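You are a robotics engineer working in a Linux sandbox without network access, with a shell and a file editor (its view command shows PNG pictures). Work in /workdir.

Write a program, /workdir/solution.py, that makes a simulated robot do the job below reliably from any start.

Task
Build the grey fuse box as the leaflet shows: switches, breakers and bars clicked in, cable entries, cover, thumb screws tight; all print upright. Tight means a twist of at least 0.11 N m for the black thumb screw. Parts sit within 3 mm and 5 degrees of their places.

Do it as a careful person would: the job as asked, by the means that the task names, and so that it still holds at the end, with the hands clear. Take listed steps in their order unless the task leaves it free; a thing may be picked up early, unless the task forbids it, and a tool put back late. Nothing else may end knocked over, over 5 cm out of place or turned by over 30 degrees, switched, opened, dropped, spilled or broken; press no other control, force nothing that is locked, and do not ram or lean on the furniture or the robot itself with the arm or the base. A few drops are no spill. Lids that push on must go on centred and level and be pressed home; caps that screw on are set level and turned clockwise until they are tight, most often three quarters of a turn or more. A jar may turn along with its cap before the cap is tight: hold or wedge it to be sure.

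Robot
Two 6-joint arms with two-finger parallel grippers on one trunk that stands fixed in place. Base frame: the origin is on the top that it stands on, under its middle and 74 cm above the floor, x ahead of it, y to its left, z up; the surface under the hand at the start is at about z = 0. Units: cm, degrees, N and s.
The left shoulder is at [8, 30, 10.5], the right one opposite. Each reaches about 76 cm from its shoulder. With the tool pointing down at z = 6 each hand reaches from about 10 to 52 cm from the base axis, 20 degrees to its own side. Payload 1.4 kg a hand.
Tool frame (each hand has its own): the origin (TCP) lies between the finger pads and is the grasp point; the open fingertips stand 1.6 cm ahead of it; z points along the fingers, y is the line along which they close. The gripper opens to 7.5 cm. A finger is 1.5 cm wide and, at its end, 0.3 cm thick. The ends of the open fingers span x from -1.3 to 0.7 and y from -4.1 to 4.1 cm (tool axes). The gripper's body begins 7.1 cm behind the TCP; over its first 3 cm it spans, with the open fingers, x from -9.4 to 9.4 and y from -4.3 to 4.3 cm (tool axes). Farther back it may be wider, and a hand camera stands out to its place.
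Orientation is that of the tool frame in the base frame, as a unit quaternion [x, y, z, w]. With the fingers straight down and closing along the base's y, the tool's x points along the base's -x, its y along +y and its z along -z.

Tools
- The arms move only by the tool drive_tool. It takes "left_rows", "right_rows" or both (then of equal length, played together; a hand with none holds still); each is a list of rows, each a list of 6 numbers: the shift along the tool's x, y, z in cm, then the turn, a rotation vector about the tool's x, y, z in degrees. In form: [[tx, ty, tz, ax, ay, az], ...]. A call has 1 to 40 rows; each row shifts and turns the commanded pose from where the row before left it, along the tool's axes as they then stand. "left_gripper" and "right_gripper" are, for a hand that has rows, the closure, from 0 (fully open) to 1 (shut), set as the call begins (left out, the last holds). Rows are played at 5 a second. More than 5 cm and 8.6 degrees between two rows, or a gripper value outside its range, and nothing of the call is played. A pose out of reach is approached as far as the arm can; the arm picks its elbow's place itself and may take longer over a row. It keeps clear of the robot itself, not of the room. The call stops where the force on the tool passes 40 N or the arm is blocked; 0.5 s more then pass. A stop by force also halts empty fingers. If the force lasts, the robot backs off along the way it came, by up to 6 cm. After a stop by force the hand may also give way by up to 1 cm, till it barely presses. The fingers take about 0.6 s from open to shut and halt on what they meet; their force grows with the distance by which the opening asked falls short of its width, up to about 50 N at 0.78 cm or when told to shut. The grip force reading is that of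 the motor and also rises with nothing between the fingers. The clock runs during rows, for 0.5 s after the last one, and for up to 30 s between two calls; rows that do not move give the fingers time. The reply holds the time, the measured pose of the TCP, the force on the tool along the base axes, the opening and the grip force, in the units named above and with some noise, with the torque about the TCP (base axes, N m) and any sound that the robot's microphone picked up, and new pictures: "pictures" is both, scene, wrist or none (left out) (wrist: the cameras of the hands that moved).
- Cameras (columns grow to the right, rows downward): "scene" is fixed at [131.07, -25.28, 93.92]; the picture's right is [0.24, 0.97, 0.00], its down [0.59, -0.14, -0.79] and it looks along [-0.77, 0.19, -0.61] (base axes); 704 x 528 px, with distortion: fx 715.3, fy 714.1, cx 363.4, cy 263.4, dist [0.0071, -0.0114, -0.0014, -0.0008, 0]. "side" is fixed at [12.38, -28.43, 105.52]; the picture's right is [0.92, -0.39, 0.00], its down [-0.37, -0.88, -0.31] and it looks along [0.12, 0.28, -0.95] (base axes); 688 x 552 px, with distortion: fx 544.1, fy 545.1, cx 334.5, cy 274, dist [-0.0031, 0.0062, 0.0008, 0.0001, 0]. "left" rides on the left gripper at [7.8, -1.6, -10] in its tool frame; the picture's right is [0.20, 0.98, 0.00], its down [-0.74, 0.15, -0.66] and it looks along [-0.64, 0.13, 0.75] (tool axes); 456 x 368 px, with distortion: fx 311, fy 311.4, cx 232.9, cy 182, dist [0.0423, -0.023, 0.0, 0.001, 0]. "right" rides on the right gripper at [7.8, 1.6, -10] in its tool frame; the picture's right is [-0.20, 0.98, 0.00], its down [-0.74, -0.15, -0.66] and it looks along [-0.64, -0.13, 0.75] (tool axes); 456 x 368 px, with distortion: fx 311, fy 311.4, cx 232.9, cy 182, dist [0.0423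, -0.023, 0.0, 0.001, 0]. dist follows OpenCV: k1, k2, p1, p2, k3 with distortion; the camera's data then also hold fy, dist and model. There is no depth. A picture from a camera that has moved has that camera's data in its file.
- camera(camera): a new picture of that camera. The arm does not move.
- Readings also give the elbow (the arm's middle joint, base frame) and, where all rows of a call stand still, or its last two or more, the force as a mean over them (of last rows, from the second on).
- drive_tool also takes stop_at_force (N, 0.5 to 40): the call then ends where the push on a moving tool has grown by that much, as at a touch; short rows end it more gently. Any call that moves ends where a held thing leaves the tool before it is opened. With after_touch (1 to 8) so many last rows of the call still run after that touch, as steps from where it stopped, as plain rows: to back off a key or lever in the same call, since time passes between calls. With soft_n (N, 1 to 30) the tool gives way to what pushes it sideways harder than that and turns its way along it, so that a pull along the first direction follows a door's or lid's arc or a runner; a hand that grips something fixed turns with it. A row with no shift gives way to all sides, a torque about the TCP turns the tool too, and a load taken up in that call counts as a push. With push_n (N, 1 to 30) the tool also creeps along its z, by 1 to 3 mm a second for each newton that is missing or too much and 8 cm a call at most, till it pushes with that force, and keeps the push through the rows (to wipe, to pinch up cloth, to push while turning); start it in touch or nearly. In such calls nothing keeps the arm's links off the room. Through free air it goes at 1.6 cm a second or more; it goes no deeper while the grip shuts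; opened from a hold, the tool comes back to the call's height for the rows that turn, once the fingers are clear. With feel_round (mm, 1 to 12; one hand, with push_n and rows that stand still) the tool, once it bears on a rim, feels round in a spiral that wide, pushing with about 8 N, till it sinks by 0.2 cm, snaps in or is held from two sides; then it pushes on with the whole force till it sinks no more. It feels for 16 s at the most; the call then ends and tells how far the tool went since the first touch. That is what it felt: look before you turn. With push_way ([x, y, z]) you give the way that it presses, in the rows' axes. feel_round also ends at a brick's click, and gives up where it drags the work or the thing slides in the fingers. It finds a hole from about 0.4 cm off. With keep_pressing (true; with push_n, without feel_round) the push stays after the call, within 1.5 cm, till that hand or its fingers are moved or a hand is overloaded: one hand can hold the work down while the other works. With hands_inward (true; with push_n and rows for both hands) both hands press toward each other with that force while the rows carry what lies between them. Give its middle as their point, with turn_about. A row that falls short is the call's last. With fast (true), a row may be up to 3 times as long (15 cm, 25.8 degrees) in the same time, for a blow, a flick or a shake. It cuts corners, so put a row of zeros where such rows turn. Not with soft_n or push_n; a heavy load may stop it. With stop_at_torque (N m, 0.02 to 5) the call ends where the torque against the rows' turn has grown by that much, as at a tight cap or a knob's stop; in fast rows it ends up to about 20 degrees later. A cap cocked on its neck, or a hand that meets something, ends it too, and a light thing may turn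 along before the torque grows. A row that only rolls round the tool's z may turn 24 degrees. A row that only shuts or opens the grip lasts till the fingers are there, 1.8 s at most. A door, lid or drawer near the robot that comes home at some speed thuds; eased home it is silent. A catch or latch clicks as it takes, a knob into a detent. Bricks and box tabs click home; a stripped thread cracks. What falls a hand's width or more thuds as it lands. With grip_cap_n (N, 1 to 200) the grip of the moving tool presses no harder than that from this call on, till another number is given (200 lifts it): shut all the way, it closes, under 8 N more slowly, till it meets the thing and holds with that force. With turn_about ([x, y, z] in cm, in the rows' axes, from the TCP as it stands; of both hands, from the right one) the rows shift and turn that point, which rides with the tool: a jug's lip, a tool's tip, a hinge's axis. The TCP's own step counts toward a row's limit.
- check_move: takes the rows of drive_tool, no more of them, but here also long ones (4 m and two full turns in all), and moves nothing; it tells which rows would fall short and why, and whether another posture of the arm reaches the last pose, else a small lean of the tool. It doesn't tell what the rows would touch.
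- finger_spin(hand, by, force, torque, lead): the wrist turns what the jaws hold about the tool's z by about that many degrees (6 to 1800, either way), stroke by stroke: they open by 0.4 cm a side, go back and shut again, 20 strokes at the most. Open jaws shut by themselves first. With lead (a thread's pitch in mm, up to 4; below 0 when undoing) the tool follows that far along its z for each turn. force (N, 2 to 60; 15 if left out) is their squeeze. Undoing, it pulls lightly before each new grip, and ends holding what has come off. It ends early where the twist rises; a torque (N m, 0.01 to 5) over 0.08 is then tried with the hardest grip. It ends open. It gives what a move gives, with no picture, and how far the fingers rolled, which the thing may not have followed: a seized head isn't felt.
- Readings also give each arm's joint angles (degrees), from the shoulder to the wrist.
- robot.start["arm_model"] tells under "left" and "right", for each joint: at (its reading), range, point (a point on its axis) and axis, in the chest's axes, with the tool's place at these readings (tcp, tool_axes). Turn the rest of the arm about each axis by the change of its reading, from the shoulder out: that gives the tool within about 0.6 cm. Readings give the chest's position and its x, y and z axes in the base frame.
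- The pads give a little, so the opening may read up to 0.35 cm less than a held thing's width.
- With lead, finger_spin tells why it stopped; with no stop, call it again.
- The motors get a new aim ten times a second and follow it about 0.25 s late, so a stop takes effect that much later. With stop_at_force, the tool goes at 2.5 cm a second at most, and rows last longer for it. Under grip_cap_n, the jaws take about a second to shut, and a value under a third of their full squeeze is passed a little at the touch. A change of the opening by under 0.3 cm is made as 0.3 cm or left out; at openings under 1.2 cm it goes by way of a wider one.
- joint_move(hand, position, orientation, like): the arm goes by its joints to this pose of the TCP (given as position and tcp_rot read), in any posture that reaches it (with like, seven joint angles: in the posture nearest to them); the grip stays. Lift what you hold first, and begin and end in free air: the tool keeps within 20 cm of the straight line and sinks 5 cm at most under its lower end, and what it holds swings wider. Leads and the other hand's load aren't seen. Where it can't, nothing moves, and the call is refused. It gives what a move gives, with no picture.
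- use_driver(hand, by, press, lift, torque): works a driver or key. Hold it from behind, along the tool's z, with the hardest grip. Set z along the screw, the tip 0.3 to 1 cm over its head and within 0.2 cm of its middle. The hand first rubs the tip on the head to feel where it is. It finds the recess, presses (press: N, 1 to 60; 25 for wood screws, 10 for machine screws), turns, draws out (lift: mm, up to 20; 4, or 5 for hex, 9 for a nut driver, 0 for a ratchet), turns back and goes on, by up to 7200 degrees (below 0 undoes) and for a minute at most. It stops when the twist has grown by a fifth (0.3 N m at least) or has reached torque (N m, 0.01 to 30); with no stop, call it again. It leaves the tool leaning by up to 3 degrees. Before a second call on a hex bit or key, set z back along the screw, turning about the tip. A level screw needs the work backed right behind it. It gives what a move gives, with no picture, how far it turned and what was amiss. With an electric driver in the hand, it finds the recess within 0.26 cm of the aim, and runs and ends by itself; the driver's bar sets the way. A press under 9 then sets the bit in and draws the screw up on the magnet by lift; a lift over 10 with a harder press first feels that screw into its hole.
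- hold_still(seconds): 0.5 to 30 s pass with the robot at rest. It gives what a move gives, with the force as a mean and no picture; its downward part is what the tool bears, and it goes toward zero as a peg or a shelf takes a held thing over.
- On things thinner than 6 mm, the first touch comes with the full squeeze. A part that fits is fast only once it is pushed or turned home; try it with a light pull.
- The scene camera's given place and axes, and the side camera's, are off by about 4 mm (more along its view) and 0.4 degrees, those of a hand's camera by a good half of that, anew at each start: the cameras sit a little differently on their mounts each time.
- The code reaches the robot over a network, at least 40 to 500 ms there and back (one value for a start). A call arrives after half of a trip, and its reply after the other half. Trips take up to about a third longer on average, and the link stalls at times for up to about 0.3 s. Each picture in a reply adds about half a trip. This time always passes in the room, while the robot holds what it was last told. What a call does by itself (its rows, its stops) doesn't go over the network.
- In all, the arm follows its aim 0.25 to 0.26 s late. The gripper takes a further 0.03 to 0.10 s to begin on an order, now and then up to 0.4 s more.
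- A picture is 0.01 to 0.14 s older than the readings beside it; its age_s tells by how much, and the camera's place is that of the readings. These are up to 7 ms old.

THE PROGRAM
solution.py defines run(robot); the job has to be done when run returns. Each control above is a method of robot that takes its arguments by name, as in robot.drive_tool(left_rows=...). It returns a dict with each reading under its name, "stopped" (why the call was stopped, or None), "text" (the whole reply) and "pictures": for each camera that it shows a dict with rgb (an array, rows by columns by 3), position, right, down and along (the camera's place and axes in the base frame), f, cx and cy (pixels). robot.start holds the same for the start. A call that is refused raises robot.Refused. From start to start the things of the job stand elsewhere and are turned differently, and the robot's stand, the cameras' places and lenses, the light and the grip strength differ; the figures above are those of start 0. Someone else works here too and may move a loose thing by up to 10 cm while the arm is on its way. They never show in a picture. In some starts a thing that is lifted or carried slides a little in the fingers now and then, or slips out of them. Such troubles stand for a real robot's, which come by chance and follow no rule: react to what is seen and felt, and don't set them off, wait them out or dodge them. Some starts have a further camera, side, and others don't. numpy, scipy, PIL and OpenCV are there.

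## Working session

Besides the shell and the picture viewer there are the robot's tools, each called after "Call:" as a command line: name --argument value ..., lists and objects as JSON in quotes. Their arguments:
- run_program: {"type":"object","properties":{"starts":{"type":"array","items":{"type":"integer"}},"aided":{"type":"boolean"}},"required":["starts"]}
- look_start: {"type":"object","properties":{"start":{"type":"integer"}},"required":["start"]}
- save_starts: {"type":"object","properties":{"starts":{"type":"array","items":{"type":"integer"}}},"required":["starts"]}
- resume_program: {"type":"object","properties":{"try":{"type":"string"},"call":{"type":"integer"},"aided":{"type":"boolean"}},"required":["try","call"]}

Start 0 reads:
time_s: 0.0
left_position: [39.81, 29.66, 10.5]
left_tcp_rot: [0.0, 1.0, -0.003, -0.005]
left_ft_force: [0.3, -0.1, -0.8]
left_torque: [-0.02, 0.0, 0.0]
left_gripper_width: 7.5
left_finger_force: 0.1
left_joint angles: [0.4, 25.2, 0.0, 78.4, 77.1, 89.7, 0.4]
left_elbow: [19.21, 29.89, 34.41]
right_position: [39.93, -29.69, 12.73]
right_tcp_rot: [-0.001, 1.0, 0.002, -0.01]
right_ft_force: [1.9, -0.3, 1.1]
right_torque: [0.0, 0.01, 0.0]
right_gripper_width: 7.5
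right_finger_force: 0.0
right_joint angles: [0.4, 26.3, 0.0, 71.8, 83.0, 89.8, 0.3]
right_elbow: [19.69, -29.87, 34.21]
chest position: [-0.0, -0.0, 10.5]
chest axes: [[1.0, 0.0, 0.0], [0.0, 1.0, 0.0], [0.0, 0.0, 1.0]]
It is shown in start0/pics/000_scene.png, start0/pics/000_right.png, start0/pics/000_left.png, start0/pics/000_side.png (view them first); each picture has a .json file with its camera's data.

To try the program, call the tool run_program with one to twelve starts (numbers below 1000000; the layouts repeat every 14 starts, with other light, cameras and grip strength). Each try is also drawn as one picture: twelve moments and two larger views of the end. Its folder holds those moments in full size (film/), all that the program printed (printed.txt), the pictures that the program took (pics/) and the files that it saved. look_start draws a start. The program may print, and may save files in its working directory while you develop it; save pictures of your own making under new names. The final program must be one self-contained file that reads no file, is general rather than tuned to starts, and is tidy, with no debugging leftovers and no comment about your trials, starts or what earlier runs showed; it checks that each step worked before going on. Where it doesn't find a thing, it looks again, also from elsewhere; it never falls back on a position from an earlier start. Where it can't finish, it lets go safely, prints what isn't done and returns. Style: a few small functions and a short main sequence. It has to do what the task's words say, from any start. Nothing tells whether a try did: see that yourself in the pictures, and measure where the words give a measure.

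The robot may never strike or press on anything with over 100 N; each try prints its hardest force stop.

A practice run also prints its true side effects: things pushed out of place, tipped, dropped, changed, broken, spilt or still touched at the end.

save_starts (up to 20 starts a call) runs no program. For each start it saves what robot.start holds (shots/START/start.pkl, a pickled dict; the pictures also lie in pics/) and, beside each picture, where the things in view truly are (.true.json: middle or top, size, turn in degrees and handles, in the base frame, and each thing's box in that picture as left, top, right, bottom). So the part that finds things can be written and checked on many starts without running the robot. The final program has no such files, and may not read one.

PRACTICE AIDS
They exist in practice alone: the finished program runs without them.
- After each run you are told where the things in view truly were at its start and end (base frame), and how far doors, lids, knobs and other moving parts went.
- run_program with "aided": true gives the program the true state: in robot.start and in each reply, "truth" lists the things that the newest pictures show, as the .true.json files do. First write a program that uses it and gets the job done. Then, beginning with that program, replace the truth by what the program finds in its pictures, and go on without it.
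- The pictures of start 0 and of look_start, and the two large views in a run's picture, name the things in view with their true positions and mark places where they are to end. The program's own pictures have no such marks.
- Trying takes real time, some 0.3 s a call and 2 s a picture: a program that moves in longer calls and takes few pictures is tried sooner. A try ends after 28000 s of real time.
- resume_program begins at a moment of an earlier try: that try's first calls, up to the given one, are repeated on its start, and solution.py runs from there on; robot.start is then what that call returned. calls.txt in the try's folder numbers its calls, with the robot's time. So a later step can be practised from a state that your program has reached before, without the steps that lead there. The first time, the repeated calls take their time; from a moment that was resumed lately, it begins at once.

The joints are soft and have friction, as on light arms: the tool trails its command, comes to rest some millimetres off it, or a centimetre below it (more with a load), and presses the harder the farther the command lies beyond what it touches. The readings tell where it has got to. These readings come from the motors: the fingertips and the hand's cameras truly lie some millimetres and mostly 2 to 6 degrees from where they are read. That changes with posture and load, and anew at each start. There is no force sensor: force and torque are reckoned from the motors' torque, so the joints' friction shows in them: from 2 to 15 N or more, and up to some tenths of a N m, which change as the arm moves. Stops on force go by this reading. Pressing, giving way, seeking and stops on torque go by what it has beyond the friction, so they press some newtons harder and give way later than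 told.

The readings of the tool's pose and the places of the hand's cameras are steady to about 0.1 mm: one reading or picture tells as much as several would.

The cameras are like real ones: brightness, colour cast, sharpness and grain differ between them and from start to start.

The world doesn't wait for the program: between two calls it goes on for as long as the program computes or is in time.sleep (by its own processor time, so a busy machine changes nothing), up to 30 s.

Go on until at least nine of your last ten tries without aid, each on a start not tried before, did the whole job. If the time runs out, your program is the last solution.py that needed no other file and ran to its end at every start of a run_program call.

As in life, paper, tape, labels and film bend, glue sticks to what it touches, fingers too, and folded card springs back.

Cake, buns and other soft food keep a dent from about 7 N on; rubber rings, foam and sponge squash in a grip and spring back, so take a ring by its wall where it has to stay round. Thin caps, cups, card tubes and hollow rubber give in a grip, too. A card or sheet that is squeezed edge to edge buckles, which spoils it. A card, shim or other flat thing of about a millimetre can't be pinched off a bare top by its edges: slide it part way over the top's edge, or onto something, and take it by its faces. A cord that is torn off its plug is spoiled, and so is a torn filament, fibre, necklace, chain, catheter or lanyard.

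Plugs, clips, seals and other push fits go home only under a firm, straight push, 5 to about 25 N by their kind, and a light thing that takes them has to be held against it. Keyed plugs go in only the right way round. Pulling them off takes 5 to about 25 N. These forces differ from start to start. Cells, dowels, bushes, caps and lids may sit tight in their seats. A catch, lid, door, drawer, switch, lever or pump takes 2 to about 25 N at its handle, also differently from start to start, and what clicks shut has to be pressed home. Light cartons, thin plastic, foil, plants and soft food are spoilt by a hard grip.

```bash
cd /workdir; ls -laR . | head -50; for f in start0/pics/*.json; do echo $f; cat $f; echo; done; nproc; free -g; python3 -c "import cv2, scipy, numpy; print(cv2.__version__, scipy.__version__, numpy.__version__)"; pip list 2>/dev/null
```

```text
.:
total 16
drwxr-xr-x  4 agent agent 4096 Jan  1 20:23 .
drwxr-xr-x 22 root  root  4096 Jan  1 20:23 ..
drwxr-xr-x  2 agent agent 4096 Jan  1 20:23 pics
drwxr-xr-x  3 agent agent 4096 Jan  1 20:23 start0

./pics:
total 8
drwxr-xr-x 2 agent agent 4096 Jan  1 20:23 .
drwxr-xr-x 4 agent agent 4096 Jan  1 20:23 ..

./start0:
total 12
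drwxr-xr-x 3 agent agent 4096 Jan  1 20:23 .
drwxr-xr-x 4 agent agent 4096 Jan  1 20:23 ..
drwxr-xr-x 2 agent agent 4096 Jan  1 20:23 pics

./start0/pics:
total 1504
drwxr-xr-x 2 agent agent   4096 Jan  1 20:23 .
drwxr-xr-x 3 agent agent   4096 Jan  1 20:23 ..
-rw-r--r-- 1 agent agent    269 Jan  1  1970 000_left.json
-rw-r--r-- 1 agent agent 250568 Jan  1  1970 000_left.png
-rw-r--r-- 1 agent agent    270 Jan  1  1970 000_right.json
-rw-r--r-- 1 agent agent 178055 Jan  1  1970 000_right.png
-rw-r--r-- 1 agent agent    275 Jan  1  1970 000_scene.json
-rw-r--r-- 1 agent agent 504509 Jan  1  1970 000_scene.png
-rw-r--r-- 1 agent agent    272 Jan  1  1970 000_side.json
-rw-r--r-- 1 agent agent 572237 Jan  1  1970 000_side.png
start0/pics/000_left.json
{"position": [32.02, 28.15, 20.79], "right": [-0.2026, 0.9793, -0.0021], "down": [0.7454, 0.1556, 0.6482], "along": [0.6351, 0.1298, -0.7614], "f": 311.0, "cx": 232.9, "cy": 182.0, "fy": 311.4, "dist": [0.0423, -0.023, 0.0, 0.001, 0], "model": "radial", "age_s": 0.038}
start0/pics/000_right.json
{"position": [32.3, -28.22, 22.92], "right": [0.2022, 0.9793, -0.0004], "down": [0.7506, -0.1548, 0.6424], "along": [0.6291, -0.1302, -0.7664], "f": 311.0, "cx": 232.9, "cy": 182.0, "fy": 311.4, "dist": [0.0423, -0.023, 0.0, 0.001, 0], "model": "radial", "age_s": 0.043}
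start0/pics/000_scene.json
{"position": [131.07, -25.28, 93.92], "right": [0.2365, 0.9716, 0.0], "down": [0.591, -0.1438, -0.7938], "along": [-0.7713, 0.1877, -0.6082], "f": 715.3, "cx": 363.4, "cy": 263.4, "fy": 714.1, "dist": [0.0071, -0.0114, -0.0014, -0.0008, 0], "model": "radial", "age_s": 0.022}
start0/pics/000_side.json
{"position": [12.38, -28.43, 105.52], "right": [0.9195, -0.393, 0.0], "down": [-0.374, -0.875, -0.3073], "along": [0.1208, 0.2826, -0.9516], "f": 544.1, "cx": 334.5, "cy": 274.0, "fy": 545.1, "dist": [-0.0031, 0.0062, 0.0008, 0.0001, 0], "model": "radial", "age_s": 0.015}
2
               total        used        free      shared  buff/cache   available
Mem:               3           0           3           0           0           3
Swap:              0           0           0
4.12.0 1.16.1 2.3.5
```

View /workdir/start0/pics/000_scene.png

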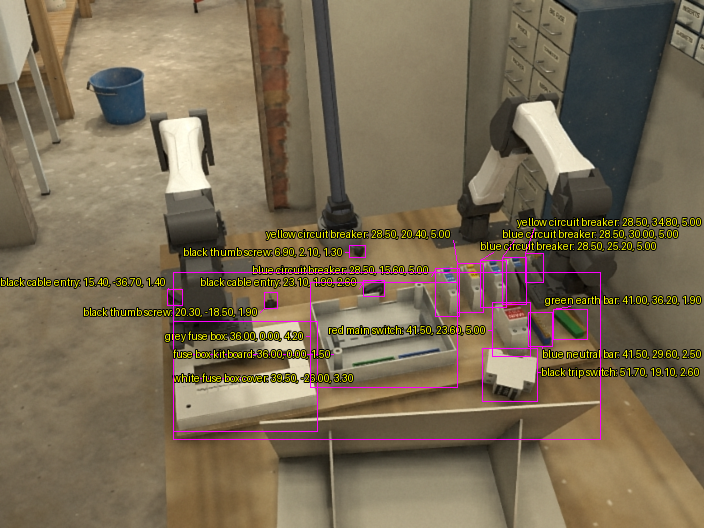

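View /workdir/start0/pics/000_side.png

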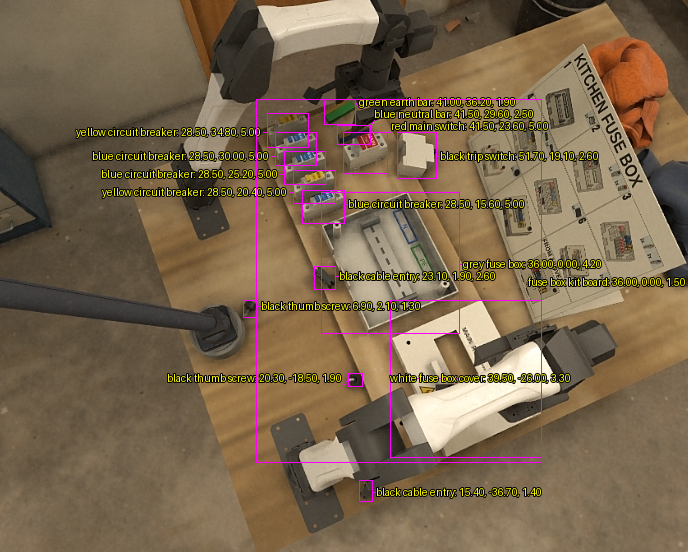

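View /workdir/start0/pics/000_left.png

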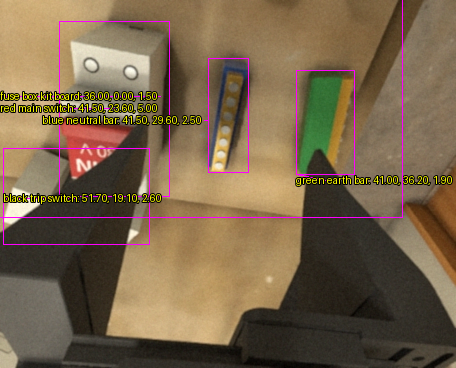

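View /workdir/start0/pics/000_right.png

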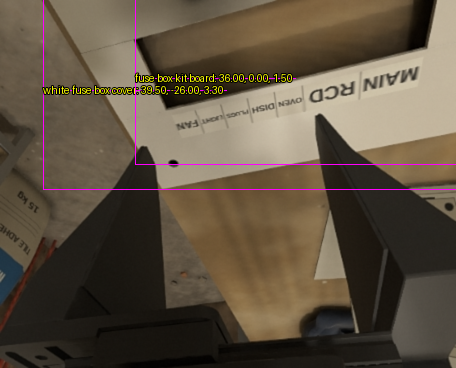

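Call:
save_starts --starts '[0,1,2,3,4,5,6,7,8,9,10,11,12,13]'

```text
shots/0: start.pkl, pics/000_scene.true.json, pics/000_right.true.json, pics/000_left.true.json, pics/000_side.true.json
shots/1: start.pkl, pics/000_scene.true.json, pics/000_right.true.json, pics/000_left.true.json, pics/000_side.true.json
shots/2: start.pkl, pics/000_scene.true.json, pics/000_right.true.json, pics/000_left.true.json, pics/000_side.true.json
shots/3: start.pkl, pics/000_scene.true.json, pics/000_right.true.json, pics/000_left.true.json, pics/000_side.true.json
shots/4: start.pkl, pics/000_scene.true.json, pics/000_right.true.json, pics/000_left.true.json, pics/000_side.true.json
shots/5: start.pkl, pics/000_scene.true.json, pics/000_right.true.json, pics/000_left.true.json, pics/000_side.true.json
shots/6: start.pkl, pics/000_scene.true.json, pics/000_right.true.json, pics/000_left.true.json, pics/000_side.true.json
shots/7: start.pkl, pics/000_scene.true.json, pics/000_right.true.json, pics/000_left.true.json, pics/000_side.true.json
shots/8: start.pkl, pics/000_scene.true.json, pics/000_right.true.json, pics/000_left.true.json, pics/000_side.true.json
shots/9: start.pkl, pics/000_scene.true.json, pics/000_right.true.json, pics/000_left.true.json, pics/000_side.true.json
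shots/10: start.pkl, pics/000_scene.true.json, pics/000_right.true.json, pics/000_left.true.json, pics/000_side.true.json
shots/11: start.pkl, pics/000_scene.true.json, pics/000_right.true.json, pics/000_left.true.json, pics/000_side.true.json
shots/12: start.pkl, pics/000_scene.true.json, pics/000_right.true.json, pics/000_left.true.json, pics/000_side.true.json
shots/13: start.pkl, pics/000_scene.true.json, pics/000_right.true.json, pics/000_left.true.json, pics/000_side.true.json
```

```bash
cd /workdir; ls -R . | head -60
```

```text
.:
pics
shots
start0

./pics:

./shots:
0
1
10
11
12
13
2
3
4
5
6
7
8
9

./shots/0:
pics
start.pkl

./shots/0/pics:
000_left.json
000_left.png
000_left.true.json
000_right.json
000_right.png
000_right.true.json
000_scene.json
000_scene.png
000_scene.true.json
000_side.json
000_side.png
000_side.true.json

./shots/1:
pics
start.pkl

./shots/1/pics:
000_left.json
000_left.png
000_left.true.json
000_right.json
000_right.png
000_right.true.json
000_scene.json
000_scene.png
000_scene.true.json
000_side.json
000_side.png
000_side.true.json

./shots/10:
```

```bash
cd /workdir; python3 -c "
import json,glob
for s in range(14):
    T={}
    for f in glob.glob(f'shots/{s}/pics/*.true.json'):
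        for t in json.load(open(f))['things']:
            T[(t['name'],tuple(t['centre']))]=t
    print('---',s)
    for k in sorted(T):
        t=T[k]; print(f\"{t['name']:24s} {t['centre']} {t['size']} yaw {t['yaw']} tilt {t['tilt']} z {t['foot_top_z']}\", {a:b for a,b in t.items() if a not in ('name','centre','size','yaw','tilt','foot_top_z','box')} or '')
"
```

```text
--- 0
black cable entry        [15.4, -36.7, 1.4] [4.4, 1.4, 2.8] yaw -146.0 tilt 0 z [0.0, 2.8] 
black cable entry        [23.1, 1.9, 2.6] [4.4, 1.4, 2.8] yaw -69.0 tilt 0 z [1.2, 4.0] 
black thumb screw        [6.9, 2.1, 1.3] [2.5, 2.5, 3.1] yaw 126.0 tilt 93 z [-0.5, 3.1] 
black thumb screw        [20.3, -18.5, 1.9] [2.5, 2.5, 3.1] yaw -6.0 tilt 146 z [-0.1, 4.0] 
black trip switch        [51.7, 19.1, 2.6] [3.5, 8.4, 7.6] yaw 0.0 tilt 103 z [-0.4, 5.6] 
blue circuit breaker     [28.5, 15.6, 5.0] [1.7, 8.4, 7.6] yaw -90.0 tilt 0 z [1.2, 8.8] 
blue circuit breaker     [28.5, 25.2, 5.0] [1.7, 8.4, 7.6] yaw -90.0 tilt 0 z [1.2, 8.8] 
blue circuit breaker     [28.5, 30.0, 5.0] [1.7, 8.4, 7.6] yaw -90.0 tilt 0 z [1.2, 8.8] 
blue neutral bar         [41.5, 29.6, 2.5] [7.0, 1.4, 2.6] yaw 0.0 tilt 0 z [1.2, 3.8] 
fuse box kit board       [36.0, 0.0, 1.5] [76.0, 28.0, 3.0] yaw -90.0 tilt 0 z [0.0, 3.0] 
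green earth bar          [41.0, 36.2, 1.9] [7.0, 1.4, 2.6] yaw -169.0 tilt 90 z [1.2, 2.6] 
grey fuse box            [36.0, 0.0, 4.2] [23.0, 19.0, 6.0] yaw -90.0 tilt 0 z [1.2, 7.2] 
red main switch          [41.5, 23.6, 5.0] [3.5, 8.4, 7.6] yaw -90.0 tilt 0 z [1.2, 8.8] 
white fuse box cover     [39.5, -26.0, 3.3] [23.0, 19.0, 4.3] yaw -90.0 tilt 0 z [1.2, 5.5] 
yellow circuit breaker   [28.5, 20.4, 5.0] [1.7, 8.4, 7.6] yaw -90.0 tilt 0 z [1.2, 8.8] 
yellow circuit breaker   [28.5, 34.8, 5.0] [1.7, 8.4, 7.6] yaw -90.0 tilt 0 z [1.2, 8.8] 
--- 1
black cable entry        [16.6, -5.3, 1.4] [4.4, 1.4, 2.8] yaw 131.0 tilt 0 z [0.0, 2.8] 
black cable entry        [22.5, -6.0, 2.6] [4.4, 1.4, 2.8] yaw -13.0 tilt 0 z [1.2, 4.0] 
black thumb screw        [13.6, -12.1, 1.3] [2.5, 2.5, 3.1] yaw 14.0 tilt 93 z [-0.5, 3.0] 
black thumb screw        [20.5, -24.2, 1.9] [2.5, 2.5, 3.1] yaw 28.0 tilt 137 z [-0.3, 4.2] 
black trip switch        [41.5, 16.6, 5.0] [3.5, 8.4, 7.6] yaw -90.0 tilt 0 z [1.2, 8.8] 
blue circuit breaker     [28.5, 15.6, 5.0] [1.7, 8.4, 7.6] yaw -90.0 tilt 0 z [1.2, 8.8] 
blue circuit breaker     [28.5, 25.2, 5.0] [1.7, 8.4, 7.6] yaw -90.0 tilt 0 z [1.2, 8.8] 
blue circuit breaker     [28.5, 30.0, 5.0] [1.7, 8.4, 7.6] yaw -90.0 tilt 0 z [1.2, 8.8] 
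blue neutral bar         [49.7, 24.1, 1.9] [7.0, 1.4, 2.6] yaw -125.0 tilt 90 z [1.2, 2.6] 
fuse box kit board       [36.0, 0.0, 1.5] [76.0, 28.0, 3.0] yaw -90.0 tilt 0 z [0.0, 3.0] 
green earth bar          [49.9, 33.3, 1.9] [7.0, 1.4, 2.6] yaw 3.0 tilt 90 z [1.2, 2.6] 
grey fuse box            [36.0, 0.0, 4.2] [23.0, 19.0, 6.0] yaw -90.0 tilt 0 z [1.2, 7.2] 
red main switch          [41.5, 23.6, 5.0] [3.5, 8.4, 7.6] yaw -90.0 tilt 0 z [1.2, 8.8] 
white fuse box cover     [39.5, -26.0, 3.3] [23.0, 19.0, 4.3] yaw -90.0 tilt 0 z [1.2, 5.5] 
yellow circuit breaker   [28.5, 20.4, 5.0] [1.7, 8.4, 7.6] yaw -90.0 tilt 0 z [1.2, 8.8] 
yellow circuit breaker   [28.5, 34.8, 5.0] [1.7, 8.4, 7.6] yaw -90.0 tilt 0 z [1.2, 8.8] 
--- 2
black cable entry        [18.5, 1.6, 1.4] [4.4, 1.4, 2.8] yaw 136.0 tilt 0 z [0.0, 2.8] 
black cable entry        [19.8, -28.9, 1.4] [4.4, 1.4, 2.8] yaw 60.0 tilt 0 z [0.0, 2.8] 
black thumb screw        [17.3, -15.7, 1.3] [2.5, 2.5, 3.1] yaw -33.0 tilt 93 z [-0.1, 2.6] 
black thumb screw        [19.6, -17.3, 1.3] [2.5, 2.5, 3.1] yaw 158.0 tilt 93 z [-0.2, 2.7] 
black trip switch        [38.2, 17.9, 3.0] [3.5, 8.4, 7.6] yaw 118.0 tilt 90 z [1.2, 4.7] 
blue circuit breaker     [28.5, 15.6, 5.0] [1.7, 8.4, 7.6] yaw -90.0 tilt 0 z [1.2, 8.8] 
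blue circuit breaker     [28.5, 25.2, 5.0] [1.7, 8.4, 7.6] yaw -90.0 tilt 0 z [1.2, 8.8] 
blue circuit breaker     [28.5, 30.0, 5.0] [1.7, 8.4, 7.6] yaw -90.0 tilt 0 z [1.2, 8.8] 
blue neutral bar         [51.3, 29.4, 0.7] [7.0, 1.4, 2.6] yaw 90.0 tilt 90 z [0.0, 1.4] 
fuse box kit board       [36.0, 0.0, 1.5] [76.0, 28.0, 3.0] yaw -90.0 tilt 0 z [0.0, 3.0] 
green earth bar          [39.5, 34.6, 1.9] [7.0, 1.4, 2.6] yaw -33.0 tilt 90 z [1.2, 2.6] 
grey fuse box            [36.0, 0.0, 4.2] [23.0, 19.0, 6.0] yaw -90.0 tilt 0 z [1.2, 7.2] 
red main switch          [41.5, 23.6, 5.0] [3.5, 8.4, 7.6] yaw -90.0 tilt 0 z [1.2, 8.8] 
white fuse box cover     [45.0, -27.1, 3.2] [23.0, 19.0, 4.3] yaw 92.0 tilt 4 z [0.0, 6.4] 
yellow circuit breaker   [28.5, 20.4, 5.0] [1.7, 8.4, 7.6] yaw -90.0 tilt 0 z [1.2, 8.8] 
yellow circuit breaker   [28.5, 34.8, 5.0] [1.7, 8.4, 7.6] yaw -90.0 tilt 0 z [1.2, 8.8] 
--- 3
black cable entry        [11.6, 12.5, 1.4] [4.4, 1.4, 2.8] yaw -116.0 tilt 0 z [0.0, 2.8] 
black cable entry        [13.3, -24.9, 1.4] [4.4, 1.4, 2.8] yaw -87.0 tilt 0 z [0.0, 2.8] 
black thumb screw        [13.3, 0.1, 0.9] [2.5, 2.5, 3.1] yaw -32.0 tilt 61 z [-1.0, 2.9] 
black thumb screw        [15.3, -19.6, 1.6] [2.5, 2.5, 3.1] yaw -9.0 tilt 180 z [0.0, 3.1] 
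black trip switch        [36.5, 21.6, 5.0] [3.5, 8.4, 7.6] yaw -90.0 tilt 0 z [1.2, 8.8] 
blue circuit breaker     [23.5, 20.6, 5.0] [1.7, 8.4, 7.6] yaw -90.0 tilt 0 z [1.2, 8.8] 
blue circuit breaker     [23.5, 30.2, 5.0] [1.7, 8.4, 7.6] yaw -90.0 tilt 0 z [1.2, 8.8] 
blue circuit breaker     [23.5, 35.0, 5.0] [1.7, 8.4, 7.6] yaw -90.0 tilt 0 z [1.2, 8.8] 
blue neutral bar         [44.8, 36.1, 1.9] [7.0, 1.4, 2.6] yaw 54.0 tilt 90 z [1.2, 2.6] 
fuse box kit board       [31.0, 5.0, 1.5] [76.0, 28.0, 3.0] yaw -90.0 tilt 0 z [0.0, 3.0] 
green earth bar          [34.8, 42.8, 1.9] [7.0, 1.4, 2.6] yaw 168.0 tilt 90 z [1.2, 2.6] 
grey fuse box            [31.0, 5.0, 4.2] [23.0, 19.0, 6.0] yaw -90.0 tilt 0 z [1.2, 7.2] 
red main switch          [36.5, 28.6, 5.0] [3.5, 8.4, 7.6] yaw -90.0 tilt 0 z [1.2, 8.8] 
white fuse box cover     [34.5, -21.0, 3.3] [23.0, 19.0, 4.3] yaw -90.0 tilt 0 z [1.2, 5.5] 
yellow circuit breaker   [23.5, 25.4, 5.0] [1.7, 8.4, 7.6] yaw -90.0 tilt 0 z [1.2, 8.8] 
yellow circuit breaker   [23.5, 39.8, 5.0] [1.7, 8.4, 7.6] yaw -90.0 tilt 0 z [1.2, 8.8] 
--- 4
black cable entry        [16.5, -11.6, 1.4] [4.4, 1.4, 2.8] yaw -12.0 tilt 0 z [0.0, 2.8] 
black cable entry        [19.2, -5.7, 1.4] [4.4, 1.4, 2.8] yaw 122.0 tilt 0 z [0.0, 2.8] 
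black thumb screw        [15.1, -32.6, 0.9] [2.5, 2.5, 3.1] yaw 55.0 tilt 61 z [-1.2, 3.0] 
black thumb screw        [20.3, -26.7, 1.6] [2.5, 2.5, 3.1] yaw 178.0 tilt 180 z [0.0, 3.1] 
black trip switch        [39.4, 17.2, 3.0] [3.5, 8.4, 7.6] yaw -99.0 tilt 90 z [1.2, 4.7] 
blue circuit breaker     [28.5, 15.6, 5.0] [1.7, 8.4, 7.6] yaw -90.0 tilt 0 z [1.2, 8.8] 
blue circuit breaker     [28.5, 25.2, 5.0] [1.7, 8.4, 7.6] yaw -90.0 tilt 0 z [1.2, 8.8] 
blue circuit breaker     [28.5, 30.0, 5.0] [1.7, 8.4, 7.6] yaw -90.0 tilt 0 z [1.2, 8.8] 
blue neutral bar         [41.5, 29.6, 2.5] [7.0, 1.4, 2.6] yaw 0.0 tilt 0 z [1.2, 3.8] 
fuse box kit board       [36.0, 0.0, 1.5] [76.0, 28.0, 3.0] yaw -90.0 tilt 0 z [0.0, 3.0] 
green earth bar          [40.4, 33.7, 1.9] [7.0, 1.4, 2.6] yaw -155.0 tilt 90 z [1.2, 2.6] 
grey fuse box            [36.0, 0.0, 4.2] [23.0, 19.0, 6.0] yaw -90.0 tilt 0 z [1.2, 7.2] 
red main switch          [41.5, 23.6, 5.0] [3.5, 8.4, 7.6] yaw -90.0 tilt 0 z [1.2, 8.8] 
white fuse box cover     [41.2, -25.4, 3.3] [23.0, 19.0, 4.3] yaw 85.0 tilt 0 z [1.2, 5.5] 
yellow circuit breaker   [28.5, 20.4, 5.0] [1.7, 8.4, 7.6] yaw -90.0 tilt 0 z [1.2, 8.8] 
yellow circuit breaker   [28.5, 34.8, 5.0] [1.7, 8.4, 7.6] yaw -90.0 tilt 0 z [1.2, 8.8] 
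--- 5
black cable entry        [19.4, -30.3, 1.4] [4.4, 1.4, 2.8] yaw -55.0 tilt 0 z [0.0, 2.8] 
black cable entry        [20.1, 8.5, 0.7] [4.4, 1.4, 2.8] yaw -97.0 tilt 90 z [0.0, 1.4] 
black thumb screw        [19.7, -2.8, 1.3] [2.5, 2.5, 3.1] yaw 39.0 tilt 93 z [-0.5, 3.0] 
black thumb screw        [24.4, -24.7, 2.5] [2.5, 2.5, 3.1] yaw 125.0 tilt 93 z [1.1, 3.8] 
black trip switch        [41.5, 16.6, 5.0] [3.5, 8.4, 7.6] yaw -90.0 tilt 0 z [1.2, 8.8] 
blue circuit breaker     [28.5, 15.6, 5.0] [1.7, 8.4, 7.6] yaw -90.0 tilt 0 z [1.2, 8.8] 
blue circuit breaker     [28.5, 25.2, 5.0] [1.7, 8.4, 7.6] yaw -90.0 tilt 0 z [1.2, 8.8] 
blue circuit breaker     [28.5, 30.0, 5.0] [1.7, 8.4, 7.6] yaw -90.0 tilt 0 z [1.2, 8.8] 
blue neutral bar         [48.0, 26.4, 1.9] [7.0, 1.4, 2.6] yaw 86.0 tilt 90 z [1.2, 2.6] 
fuse box kit board       [36.0, 0.0, 1.5] [76.0, 28.0, 3.0] yaw -90.0 tilt 0 z [0.0, 3.0] 
green earth bar          [38.8, 36.5, 1.9] [7.0, 1.4, 2.6] yaw -38.0 tilt 90 z [1.2, 2.6] 
grey fuse box            [36.0, 0.0, 4.2] [23.0, 19.0, 6.0] yaw -90.0 tilt 0 z [1.2, 7.2] 
red main switch          [41.5, 23.6, 5.0] [3.5, 8.4, 7.6] yaw -90.0 tilt 0 z [1.2, 8.8] 
white fuse box cover     [41.5, -26.1, 3.3] [23.0, 19.0, 4.3] yaw -168.0 tilt 0 z [1.2, 5.5] 
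yellow circuit breaker   [28.5, 20.4, 5.0] [1.7, 8.4, 7.6] yaw -90.0 tilt 0 z [1.2, 8.8] 
yellow circuit breaker   [28.5, 34.8, 5.0] [1.7, 8.4, 7.6] yaw -90.0 tilt 0 z [1.2, 8.8] 
--- 6
black cable entry        [17.9, 0.9, 1.4] [4.4, 1.4, 2.8] yaw 109.0 tilt 0 z [0.0, 2.8] 
black cable entry        [22.5, -13.9, 2.6] [4.4, 1.4, 2.8] yaw 157.0 tilt 0 z [1.2, 4.0] 
black thumb screw        [16.8, -14.4, 1.3] [2.5, 2.5, 3.1] yaw 152.0 tilt 93 z [-0.5, 3.1] 
black thumb screw        [17.9, -33.2, 0.9] [2.5, 2.5, 3.1] yaw 168.0 tilt 61 z [-1.3, 3.1] 
black trip switch        [41.5, 16.6, 5.0] [3.5, 8.4, 7.6] yaw -90.0 tilt 0 z [1.2, 8.8] 
blue circuit breaker     [28.5, 15.6, 5.0] [1.7, 8.4, 7.6] yaw -90.0 tilt 0 z [1.2, 8.8] 
blue circuit breaker     [28.5, 25.2, 5.0] [1.7, 8.4, 7.6] yaw -90.0 tilt 0 z [1.2, 8.8] 
blue circuit breaker     [28.5, 30.0, 5.0] [1.7, 8.4, 7.6] yaw -90.0 tilt 0 z [1.2, 8.8] 
blue neutral bar         [38.8, 30.0, 1.9] [7.0, 1.4, 2.6] yaw 28.0 tilt 90 z [1.2, 2.6] 
fuse box kit board       [36.0, 0.0, 1.5] [76.0, 28.0, 3.0] yaw -90.0 tilt 0 z [0.0, 3.0] 
green earth bar          [46.8, 35.9, 1.9] [7.0, 1.4, 2.6] yaw 133.0 tilt 90 z [1.2, 2.6] 
grey fuse box            [36.0, 0.0, 4.2] [23.0, 19.0, 6.0] yaw -90.0 tilt 0 z [1.2, 7.2] 
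red main switch          [41.5, 23.6, 5.0] [3.5, 8.4, 7.6] yaw -90.0 tilt 0 z [1.2, 8.8] 
white fuse box cover     [41.9, -28.6, 3.3] [23.0, 19.0, 4.3] yaw -176.0 tilt 0 z [1.2, 5.5] 
yellow circuit breaker   [28.5, 20.4, 5.0] [1.7, 8.4, 7.6] yaw -90.0 tilt 0 z [1.2, 8.8] 
yellow circuit breaker   [28.5, 34.8, 5.0] [1.7, 8.4, 7.6] yaw -90.0 tilt 0 z [1.2, 8.8] 
--- 7
black cable entry        [20.4, -12.2, 2.0] [4.4, 1.4, 2.8] yaw -131.0 tilt 22 z [0.0, 4.1] 
black cable entry        [22.3, 2.8, 2.6] [4.4, 1.4, 2.8] yaw 41.0 tilt 0 z [1.2, 4.0] 
black thumb screw        [21.8, -19.9, 1.5] [2.5, 2.5, 3.1] yaw -170.0 tilt 101 z [-0.1, 3.0] 
black thumb screw        [25.0, -24.8, 2.5] [2.5, 2.5, 3.1] yaw 48.0 tilt 93 z [0.7, 4.3] 
black trip switch        [38.3, 16.9, 3.0] [3.5, 8.4, 7.6] yaw 114.0 tilt 90 z [1.2, 4.7] 
blue circuit breaker     [28.5, 15.6, 5.0] [1.7, 8.4, 7.6] yaw -90.0 tilt 0 z [1.2, 8.8] 
blue circuit breaker     [28.5, 25.2, 5.0] [1.7, 8.4, 7.6] yaw -90.0 tilt 0 z [1.2, 8.8] 
blue circuit breaker     [28.5, 30.0, 5.0] [1.7, 8.4, 7.6] yaw -90.0 tilt 0 z [1.2, 8.8] 
blue neutral bar         [39.1, 29.8, 1.9] [7.0, 1.4, 2.6] yaw 168.0 tilt 90 z [1.2, 2.6] 
fuse box leaflet         [62.9, -9.1, 13.3] [42.0, 19.3, 26.5] yaw -88.0 tilt 0 z [0.0, 26.5] 
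green earth bar          [47.8, 35.5, 1.9] [7.0, 1.4, 2.6] yaw -164.0 tilt 90 z [1.2, 2.6] 
grey fuse box            [36.0, 0.0, 4.2] [23.0, 19.0, 6.0] yaw -90.0 tilt 0 z [1.2, 7.2] 
red main switch          [51.7, 26.0, 2.6] [3.5, 8.4, 7.6] yaw 0.0 tilt 90 z [0.0, 5.3] 
white fuse box cover     [39.5, -26.0, 3.3] [23.0, 19.0, 4.3] yaw -90.0 tilt 0 z [1.2, 5.5] 
yellow circuit breaker   [28.5, 20.4, 5.0] [1.7, 8.4, 7.6] yaw -90.0 tilt 0 z [1.2, 8.8] 
yellow circuit breaker   [28.5, 34.8, 5.0] [1.7, 8.4, 7.6] yaw -90.0 tilt 0 z [1.2, 8.8] 
--- 8
black cable entry        [19.7, -37.1, 1.4] [4.4, 1.4, 2.8] yaw 49.0 tilt 0 z [0.0, 2.8] 
black cable entry        [20.0, 7.1, 0.7] [4.4, 1.4, 2.8] yaw 72.0 tilt 90 z [0.0, 1.4] 
black thumb screw        [20.6, -23.8, 1.3] [2.5, 2.5, 3.1] yaw 126.0 tilt 93 z [-0.5, 3.0] 
black thumb screw        [21.4, -29.3, 1.4] [2.5, 2.5, 3.1] yaw -39.0 tilt 98 z [-0.6, 3.3] 
black trip switch        [42.7, 17.7, 3.0] [3.5, 8.4, 7.6] yaw 114.0 tilt 90 z [1.2, 4.7] 
blue circuit breaker     [28.5, 15.6, 5.0] [1.7, 8.4, 7.6] yaw -90.0 tilt 0 z [1.2, 8.8] 
blue circuit breaker     [28.5, 25.2, 5.0] [1.7, 8.4, 7.6] yaw -90.0 tilt 0 z [1.2, 8.8] 
blue circuit breaker     [28.5, 30.0, 5.0] [1.7, 8.4, 7.6] yaw -90.0 tilt 0 z [1.2, 8.8] 
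blue neutral bar         [51.7, 29.8, 1.5] [7.0, 1.4, 2.6] yaw 173.0 tilt 92 z [0.0, 3.1] 
fuse box kit board       [36.0, 0.0, 1.5] [76.0, 28.0, 3.0] yaw -90.0 tilt 0 z [0.0, 3.0] 
green earth bar          [48.2, 34.4, 1.9] [7.0, 1.4, 2.6] yaw 179.0 tilt 90 z [1.2, 2.6] 
grey fuse box            [36.0, 0.0, 4.2] [23.0, 19.0, 6.0] yaw -90.0 tilt 0 z [1.2, 7.2] 
red main switch          [41.5, 23.6, 5.0] [3.5, 8.4, 7.6] yaw -90.0 tilt 0 z [1.2, 8.8] 
white fuse box cover     [39.5, -26.0, 3.3] [23.0, 19.0, 4.3] yaw -90.0 tilt 0 z [1.2, 5.5] 
yellow circuit breaker   [28.5, 20.4, 5.0] [1.7, 8.4, 7.6] yaw -90.0 tilt 0 z [1.2, 8.8] 
yellow circuit breaker   [28.5, 34.8, 5.0] [1.7, 8.4, 7.6] yaw -90.0 tilt 0 z [1.2, 8.8] 
--- 9
black cable entry        [17.2, -28.9, 1.4] [4.4, 1.4, 2.8] yaw 144.0 tilt 0 z [0.0, 2.8] 
black cable entry        [18.9, -6.6, 1.4] [4.4, 1.4, 2.8] yaw -5.0 tilt 0 z [0.0, 2.8] 
black thumb screw        [20.0, -8.8, 1.3] [2.5, 2.5, 3.1] yaw 42.0 tilt 93 z [-0.3, 2.8] 
black thumb screw        [25.7, -16.0, 2.5] [2.5, 2.5, 3.1] yaw -117.0 tilt 93 z [1.1, 3.8] 
black trip switch        [51.3, 16.9, 2.7] [3.5, 8.4, 7.6] yaw 0.0 tilt 105 z [-0.4, 5.8] 
blue circuit breaker     [28.5, 20.6, 5.0] [1.7, 8.4, 7.6] yaw -90.0 tilt 0 z [1.2, 8.8] 
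blue circuit breaker     [28.5, 30.2, 5.0] [1.7, 8.4, 7.6] yaw -90.0 tilt 0 z [1.2, 8.8] 
blue circuit breaker     [28.5, 35.0, 5.0] [1.7, 8.4, 7.6] yaw -90.0 tilt 0 z [1.2, 8.8] 
blue neutral bar         [45.3, 35.1, 1.9] [7.0, 1.4, 2.6] yaw -24.0 tilt 90 z [1.2, 2.6] 
fuse box kit board       [36.0, 5.0, 1.5] [76.0, 28.0, 3.0] yaw -90.0 tilt 0 z [0.0, 3.0] 
green earth bar          [36.4, 40.6, 1.9] [7.0, 1.4, 2.6] yaw -106.0 tilt 90 z [1.2, 2.6] 
grey fuse box            [36.0, 5.0, 4.2] [23.0, 19.0, 6.0] yaw -90.0 tilt 0 z [1.2, 7.2] 
red main switch          [51.9, 27.5, 2.5] [3.5, 8.4, 7.6] yaw 0.0 tilt 105 z [-0.2, 5.2] 
white fuse box cover     [39.5, -21.0, 3.3] [23.0, 19.0, 4.3] yaw -90.0 tilt 0 z [1.2, 5.5] 
yellow circuit breaker   [28.5, 25.4, 5.0] [1.7, 8.4, 7.6] yaw -90.0 tilt 0 z [1.2, 8.8] 
yellow circuit breaker   [28.5, 39.8, 5.0] [1.7, 8.4, 7.6] yaw -90.0 tilt 0 z [1.2, 8.8] 
--- 10
black cable entry        [16.1, -23.7, 1.4] [4.4, 1.4, 2.8] yaw 19.0 tilt 0 z [0.0, 2.8] 
black cable entry        [19.2, -31.1, 0.7] [4.4, 1.4, 2.8] yaw -64.0 tilt 90 z [0.0, 1.4] 
black thumb screw        [15.5, -20.4, 0.9] [2.5, 2.5, 3.1] yaw 20.0 tilt 61 z [-1.2, 3.1] 
black thumb screw        [18.0, -3.4, 1.3] [2.5, 2.5, 3.1] yaw -81.0 tilt 93 z [-0.2, 2.8] 
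black trip switch        [51.3, 2.5, 2.7] [3.5, 8.4, 7.6] yaw 0.0 tilt 106 z [-0.3, 5.7] 
blue circuit breaker     [28.5, 15.6, 5.0] [1.7, 8.4, 7.6] yaw -90.0 tilt 0 z [1.2, 8.8] 
blue circuit breaker     [28.5, 25.2, 5.0] [1.7, 8.4, 7.6] yaw -90.0 tilt 0 z [1.2, 8.8] 
blue circuit breaker     [28.5, 30.0, 5.0] [1.7, 8.4, 7.6] yaw -90.0 tilt 0 z [1.2, 8.8] 
blue neutral bar         [48.9, 27.1, 1.9] [7.0, 1.4, 2.6] yaw -112.0 tilt 90 z [1.2, 2.6] 
fuse box kit board       [36.0, 0.0, 1.5] [76.0, 28.0, 3.0] yaw -90.0 tilt 0 z [0.0, 3.0] 
green earth bar          [48.1, 36.5, 1.9] [7.0, 1.4, 2.6] yaw 172.0 tilt 90 z [1.2, 2.6] 
grey fuse box            [36.0, 0.0, 4.2] [23.0, 19.0, 6.0] yaw -90.0 tilt 0 z [1.2, 7.2] 
red main switch          [41.5, 23.6, 5.0] [3.5, 8.4, 7.6] yaw -90.0 tilt 0 z [1.2, 8.8] 
white fuse box cover     [39.5, -26.0, 3.3] [23.0, 19.0, 4.3] yaw -90.0 tilt 0 z [1.2, 5.5] 
yellow circuit breaker   [28.5, 20.4, 5.0] [1.7, 8.4, 7.6] yaw -90.0 tilt 0 z [1.2, 8.8] 
yellow circuit breaker   [28.5, 34.8, 5.0] [1.7, 8.4, 7.6] yaw -90.0 tilt 0 z [1.2, 8.8] 
--- 11
black cable entry        [15.7, -37.5, 1.4] [4.4, 1.4, 2.8] yaw -50.0 tilt 0 z [0.0, 2.8] 
black cable entry        [18.2, 14.6, 1.4] [4.4, 1.4, 2.8] yaw 55.0 tilt 0 z [0.0, 2.8] 
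black thumb screw        [21.3, -15.2, 1.4] [2.5, 2.5, 3.1] yaw -42.0 tilt 97 z [-0.4, 3.1] 
black thumb screw        [24.7, -16.8, 2.5] [2.5, 2.5, 3.1] yaw 34.0 tilt 93 z [1.1, 3.8] 
black trip switch        [51.6, 16.7, 2.6] [3.5, 8.4, 7.6] yaw 0.0 tilt 106 z [-0.3, 5.4] 
blue circuit breaker     [28.5, 15.6, 5.0] [1.7, 8.4, 7.6] yaw -90.0 tilt 0 z [1.2, 8.8] 
blue circuit breaker     [28.5, 25.2, 5.0] [1.7, 8.4, 7.6] yaw -90.0 tilt 0 z [1.2, 8.8] 
blue circuit breaker     [28.5, 30.0, 5.0] [1.7, 8.4, 7.6] yaw -90.0 tilt 0 z [1.2, 8.8] 
blue neutral bar         [46.8, 29.5, 1.9] [7.0, 1.4, 2.6] yaw -24.0 tilt 90 z [1.2, 2.6] 
fuse box kit board       [36.0, 0.0, 1.5] [76.0, 28.0, 3.0] yaw -90.0 tilt 0 z [0.0, 3.0] 
green earth bar          [38.6, 37.0, 1.9] [7.0, 1.4, 2.6] yaw 137.0 tilt 90 z [1.2, 2.6] 
grey fuse box            [36.0, 0.0, 4.2] [23.0, 19.0, 6.0] yaw -90.0 tilt 0 z [1.2, 7.2] 
red main switch          [41.5, 23.6, 5.0] [3.5, 8.4, 7.6] yaw -90.0 tilt 0 z [1.2, 8.8] 
white fuse box cover     [39.5, -26.0, 3.3] [23.0, 19.0, 4.3] yaw -90.0 tilt 0 z [1.2, 5.5] 
yellow circuit breaker   [28.5, 20.4, 5.0] [1.7, 8.4, 7.6] yaw -90.0 tilt 0 z [1.2, 8.8] 
yellow circuit breaker   [28.5, 34.8, 5.0] [1.7, 8.4, 7.6] yaw -90.0 tilt 0 z [1.2, 8.8] 
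--- 12
black cable entry        [18.5, -2.5, 1.4] [4.4, 1.4, 2.8] yaw -158.0 tilt 0 z [0.0, 2.8] 
black cable entry        [20.4, -9.8, 2.1] [4.4, 1.4, 2.8] yaw 3.0 tilt 21 z [0.0, 4.2] 
black thumb screw        [20.1, -18.6, 1.3] [2.5, 2.5, 3.1] yaw -140.0 tilt 93 z [-0.3, 2.8] 
black thumb screw        [25.3, -16.9, 2.5] [2.5, 2.5, 3.1] yaw 111.0 tilt 93 z [0.7, 4.2] 
black trip switch        [41.5, 16.6, 5.0] [3.5, 8.4, 7.6] yaw -90.0 tilt 0 z [1.2, 8.8] 
blue circuit breaker     [28.5, 15.6, 5.0] [1.7, 8.4, 7.6] yaw -90.0 tilt 0 z [1.2, 8.8] 
blue circuit breaker     [28.5, 25.2, 5.0] [1.7, 8.4, 7.6] yaw -90.0 tilt 0 z [1.2, 8.8] 
blue circuit breaker     [28.5, 30.0, 5.0] [1.7, 8.4, 7.6] yaw -90.0 tilt 0 z [1.2, 8.8] 
blue neutral bar         [37.6, 32.5, 1.9] [7.0, 1.4, 2.6] yaw 8.0 tilt 90 z [1.2, 2.6] 
fuse box kit board       [36.0, 0.0, 1.5] [76.0, 28.0, 3.0] yaw -90.0 tilt 0 z [0.0, 3.0] 
green earth bar          [38.1, 37.9, 1.9] [7.0, 1.4, 2.6] yaw 163.0 tilt 90 z [1.2, 2.6] 
grey fuse box            [36.0, 0.0, 4.2] [23.0, 19.0, 6.0] yaw -90.0 tilt 0 z [1.2, 7.2] 
red main switch          [51.2, 33.6, 2.8] [3.5, 8.4, 7.6] yaw 0.0 tilt 85 z [0.0, 5.5] 
white fuse box cover     [39.5, -26.0, 3.3] [23.0, 19.0, 4.3] yaw -90.0 tilt 0 z [1.2, 5.5] 
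yellow circuit breaker   [28.5, 20.4, 5.0] [1.7, 8.4, 7.6] yaw -90.0 tilt 0 z [1.2, 8.8] 
yellow circuit breaker   [28.5, 34.8, 5.0] [1.7, 8.4, 7.6] yaw -90.0 tilt 0 z [1.2, 8.8] 
--- 13
black cable entry        [14.1, -1.3, 1.4] [4.4, 1.4, 2.8] yaw 138.0 tilt 0 z [0.0, 2.8] 
black cable entry        [15.6, 13.8, 2.1] [4.4, 1.4, 2.8] yaw -25.0 tilt 22 z [0.0, 4.3] 
black thumb screw        [6.2, 12.5, 1.3] [2.5, 2.5, 3.1] yaw 125.0 tilt 93 z [-0.5, 3.0] 
black thumb screw        [14.6, -6.8, 1.3] [2.5, 2.5, 3.1] yaw 0.0 tilt 93 z [-0.4, 2.9] 
black trip switch        [45.8, 8.2, 2.8] [3.5, 8.4, 7.6] yaw 0.0 tilt 80 z [0.0, 5.7] 
blue circuit breaker     [23.5, 20.6, 5.0] [1.7, 8.4, 7.6] yaw -90.0 tilt 0 z [1.2, 8.8] 
blue circuit breaker     [23.5, 30.2, 5.0] [1.7, 8.4, 7.6] yaw -90.0 tilt 0 z [1.2, 8.8] 
blue circuit breaker     [23.5, 35.0, 5.0] [1.7, 8.4, 7.6] yaw -90.0 tilt 0 z [1.2, 8.8] 
blue neutral bar         [36.5, 34.6, 2.5] [7.0, 1.4, 2.6] yaw 0.0 tilt 0 z [1.2, 3.8] 
fuse box kit board       [31.0, 5.0, 1.5] [76.0, 28.0, 3.0] yaw -90.0 tilt 0 z [0.0, 3.0] 
green earth bar          [42.8, 41.5, 1.9] [7.0, 1.4, 2.6] yaw 51.0 tilt 90 z [1.2, 2.6] 
grey fuse box            [31.0, 5.0, 4.2] [23.0, 19.0, 6.0] yaw -90.0 tilt 0 z [1.2, 7.2] 
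red main switch          [34.4, 26.8, 3.0] [3.5, 8.4, 7.6] yaw 1.0 tilt 90 z [1.2, 4.7] 
white fuse box cover     [34.5, -21.0, 3.3] [23.0, 19.0, 4.3] yaw -90.0 tilt 0 z [1.2, 5.5] 
yellow circuit breaker   [23.5, 25.4, 5.0] [1.7, 8.4, 7.6] yaw -90.0 tilt 0 z [1.2, 8.8] 
yellow circuit breaker   [23.5, 39.8, 5.0] [1.7, 8.4, 7.6] yaw -90.0 tilt 0 z [1.2, 8.8] 
```

```bash
cd /workdir; mkdir -p v; python3 -c "
import cv2,numpy as np
for cam in ['scene','side']:
  for g in range(4):
    ims=[]
    for s in range(g*4,g*4+4):
        im=cv2.imread(f'shots/{s}/pics/000_{cam}.png') if s<14 else None
        c=np.zeros((600,800,3),np.uint8)
        if im is not None:
            print(cam,s,im.shape)
            h,w=im.shape[:2]; c[:min(h,600),:min(w,800)]=im[:600,:800]
            cv2.putText(c,str(s),(5,25),0,1,(0,255,255),2)
        ims.append(c)
    cv2.imwrite(f'v/{cam}{g}.png',np.vstack([np.hstack(ims[:2]),np.hstack(ims[2:])]))
"
```

```text
scene 0 (528, 704, 3)
scene 1 (528, 704, 3)
scene 2 (528, 704, 3)
scene 3 (528, 704, 3)
scene 4 (528, 704, 3)
scene 5 (528, 704, 3)
scene 6 (528, 704, 3)
scene 7 (528, 704, 3)
scene 8 (528, 704, 3)
scene 9 (528, 704, 3)
scene 10 (528, 704, 3)
scene 11 (528, 704, 3)
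scene 12 (528, 704, 3)
scene 13 (528, 704, 3)
side 0 (552, 688, 3)
side 1 (552, 688, 3)
side 2 (552, 688, 3)
side 3 (552, 688, 3)
side 4 (552, 688, 3)
side 5 (552, 688, 3)
side 6 (552, 688, 3)
side 7 (552, 688, 3)
side 8 (552, 688, 3)
side 9 (552, 688, 3)
side 10 (552, 688, 3)
side 11 (552, 688, 3)
side 12 (552, 688, 3)
side 13 (552, 688, 3)
```

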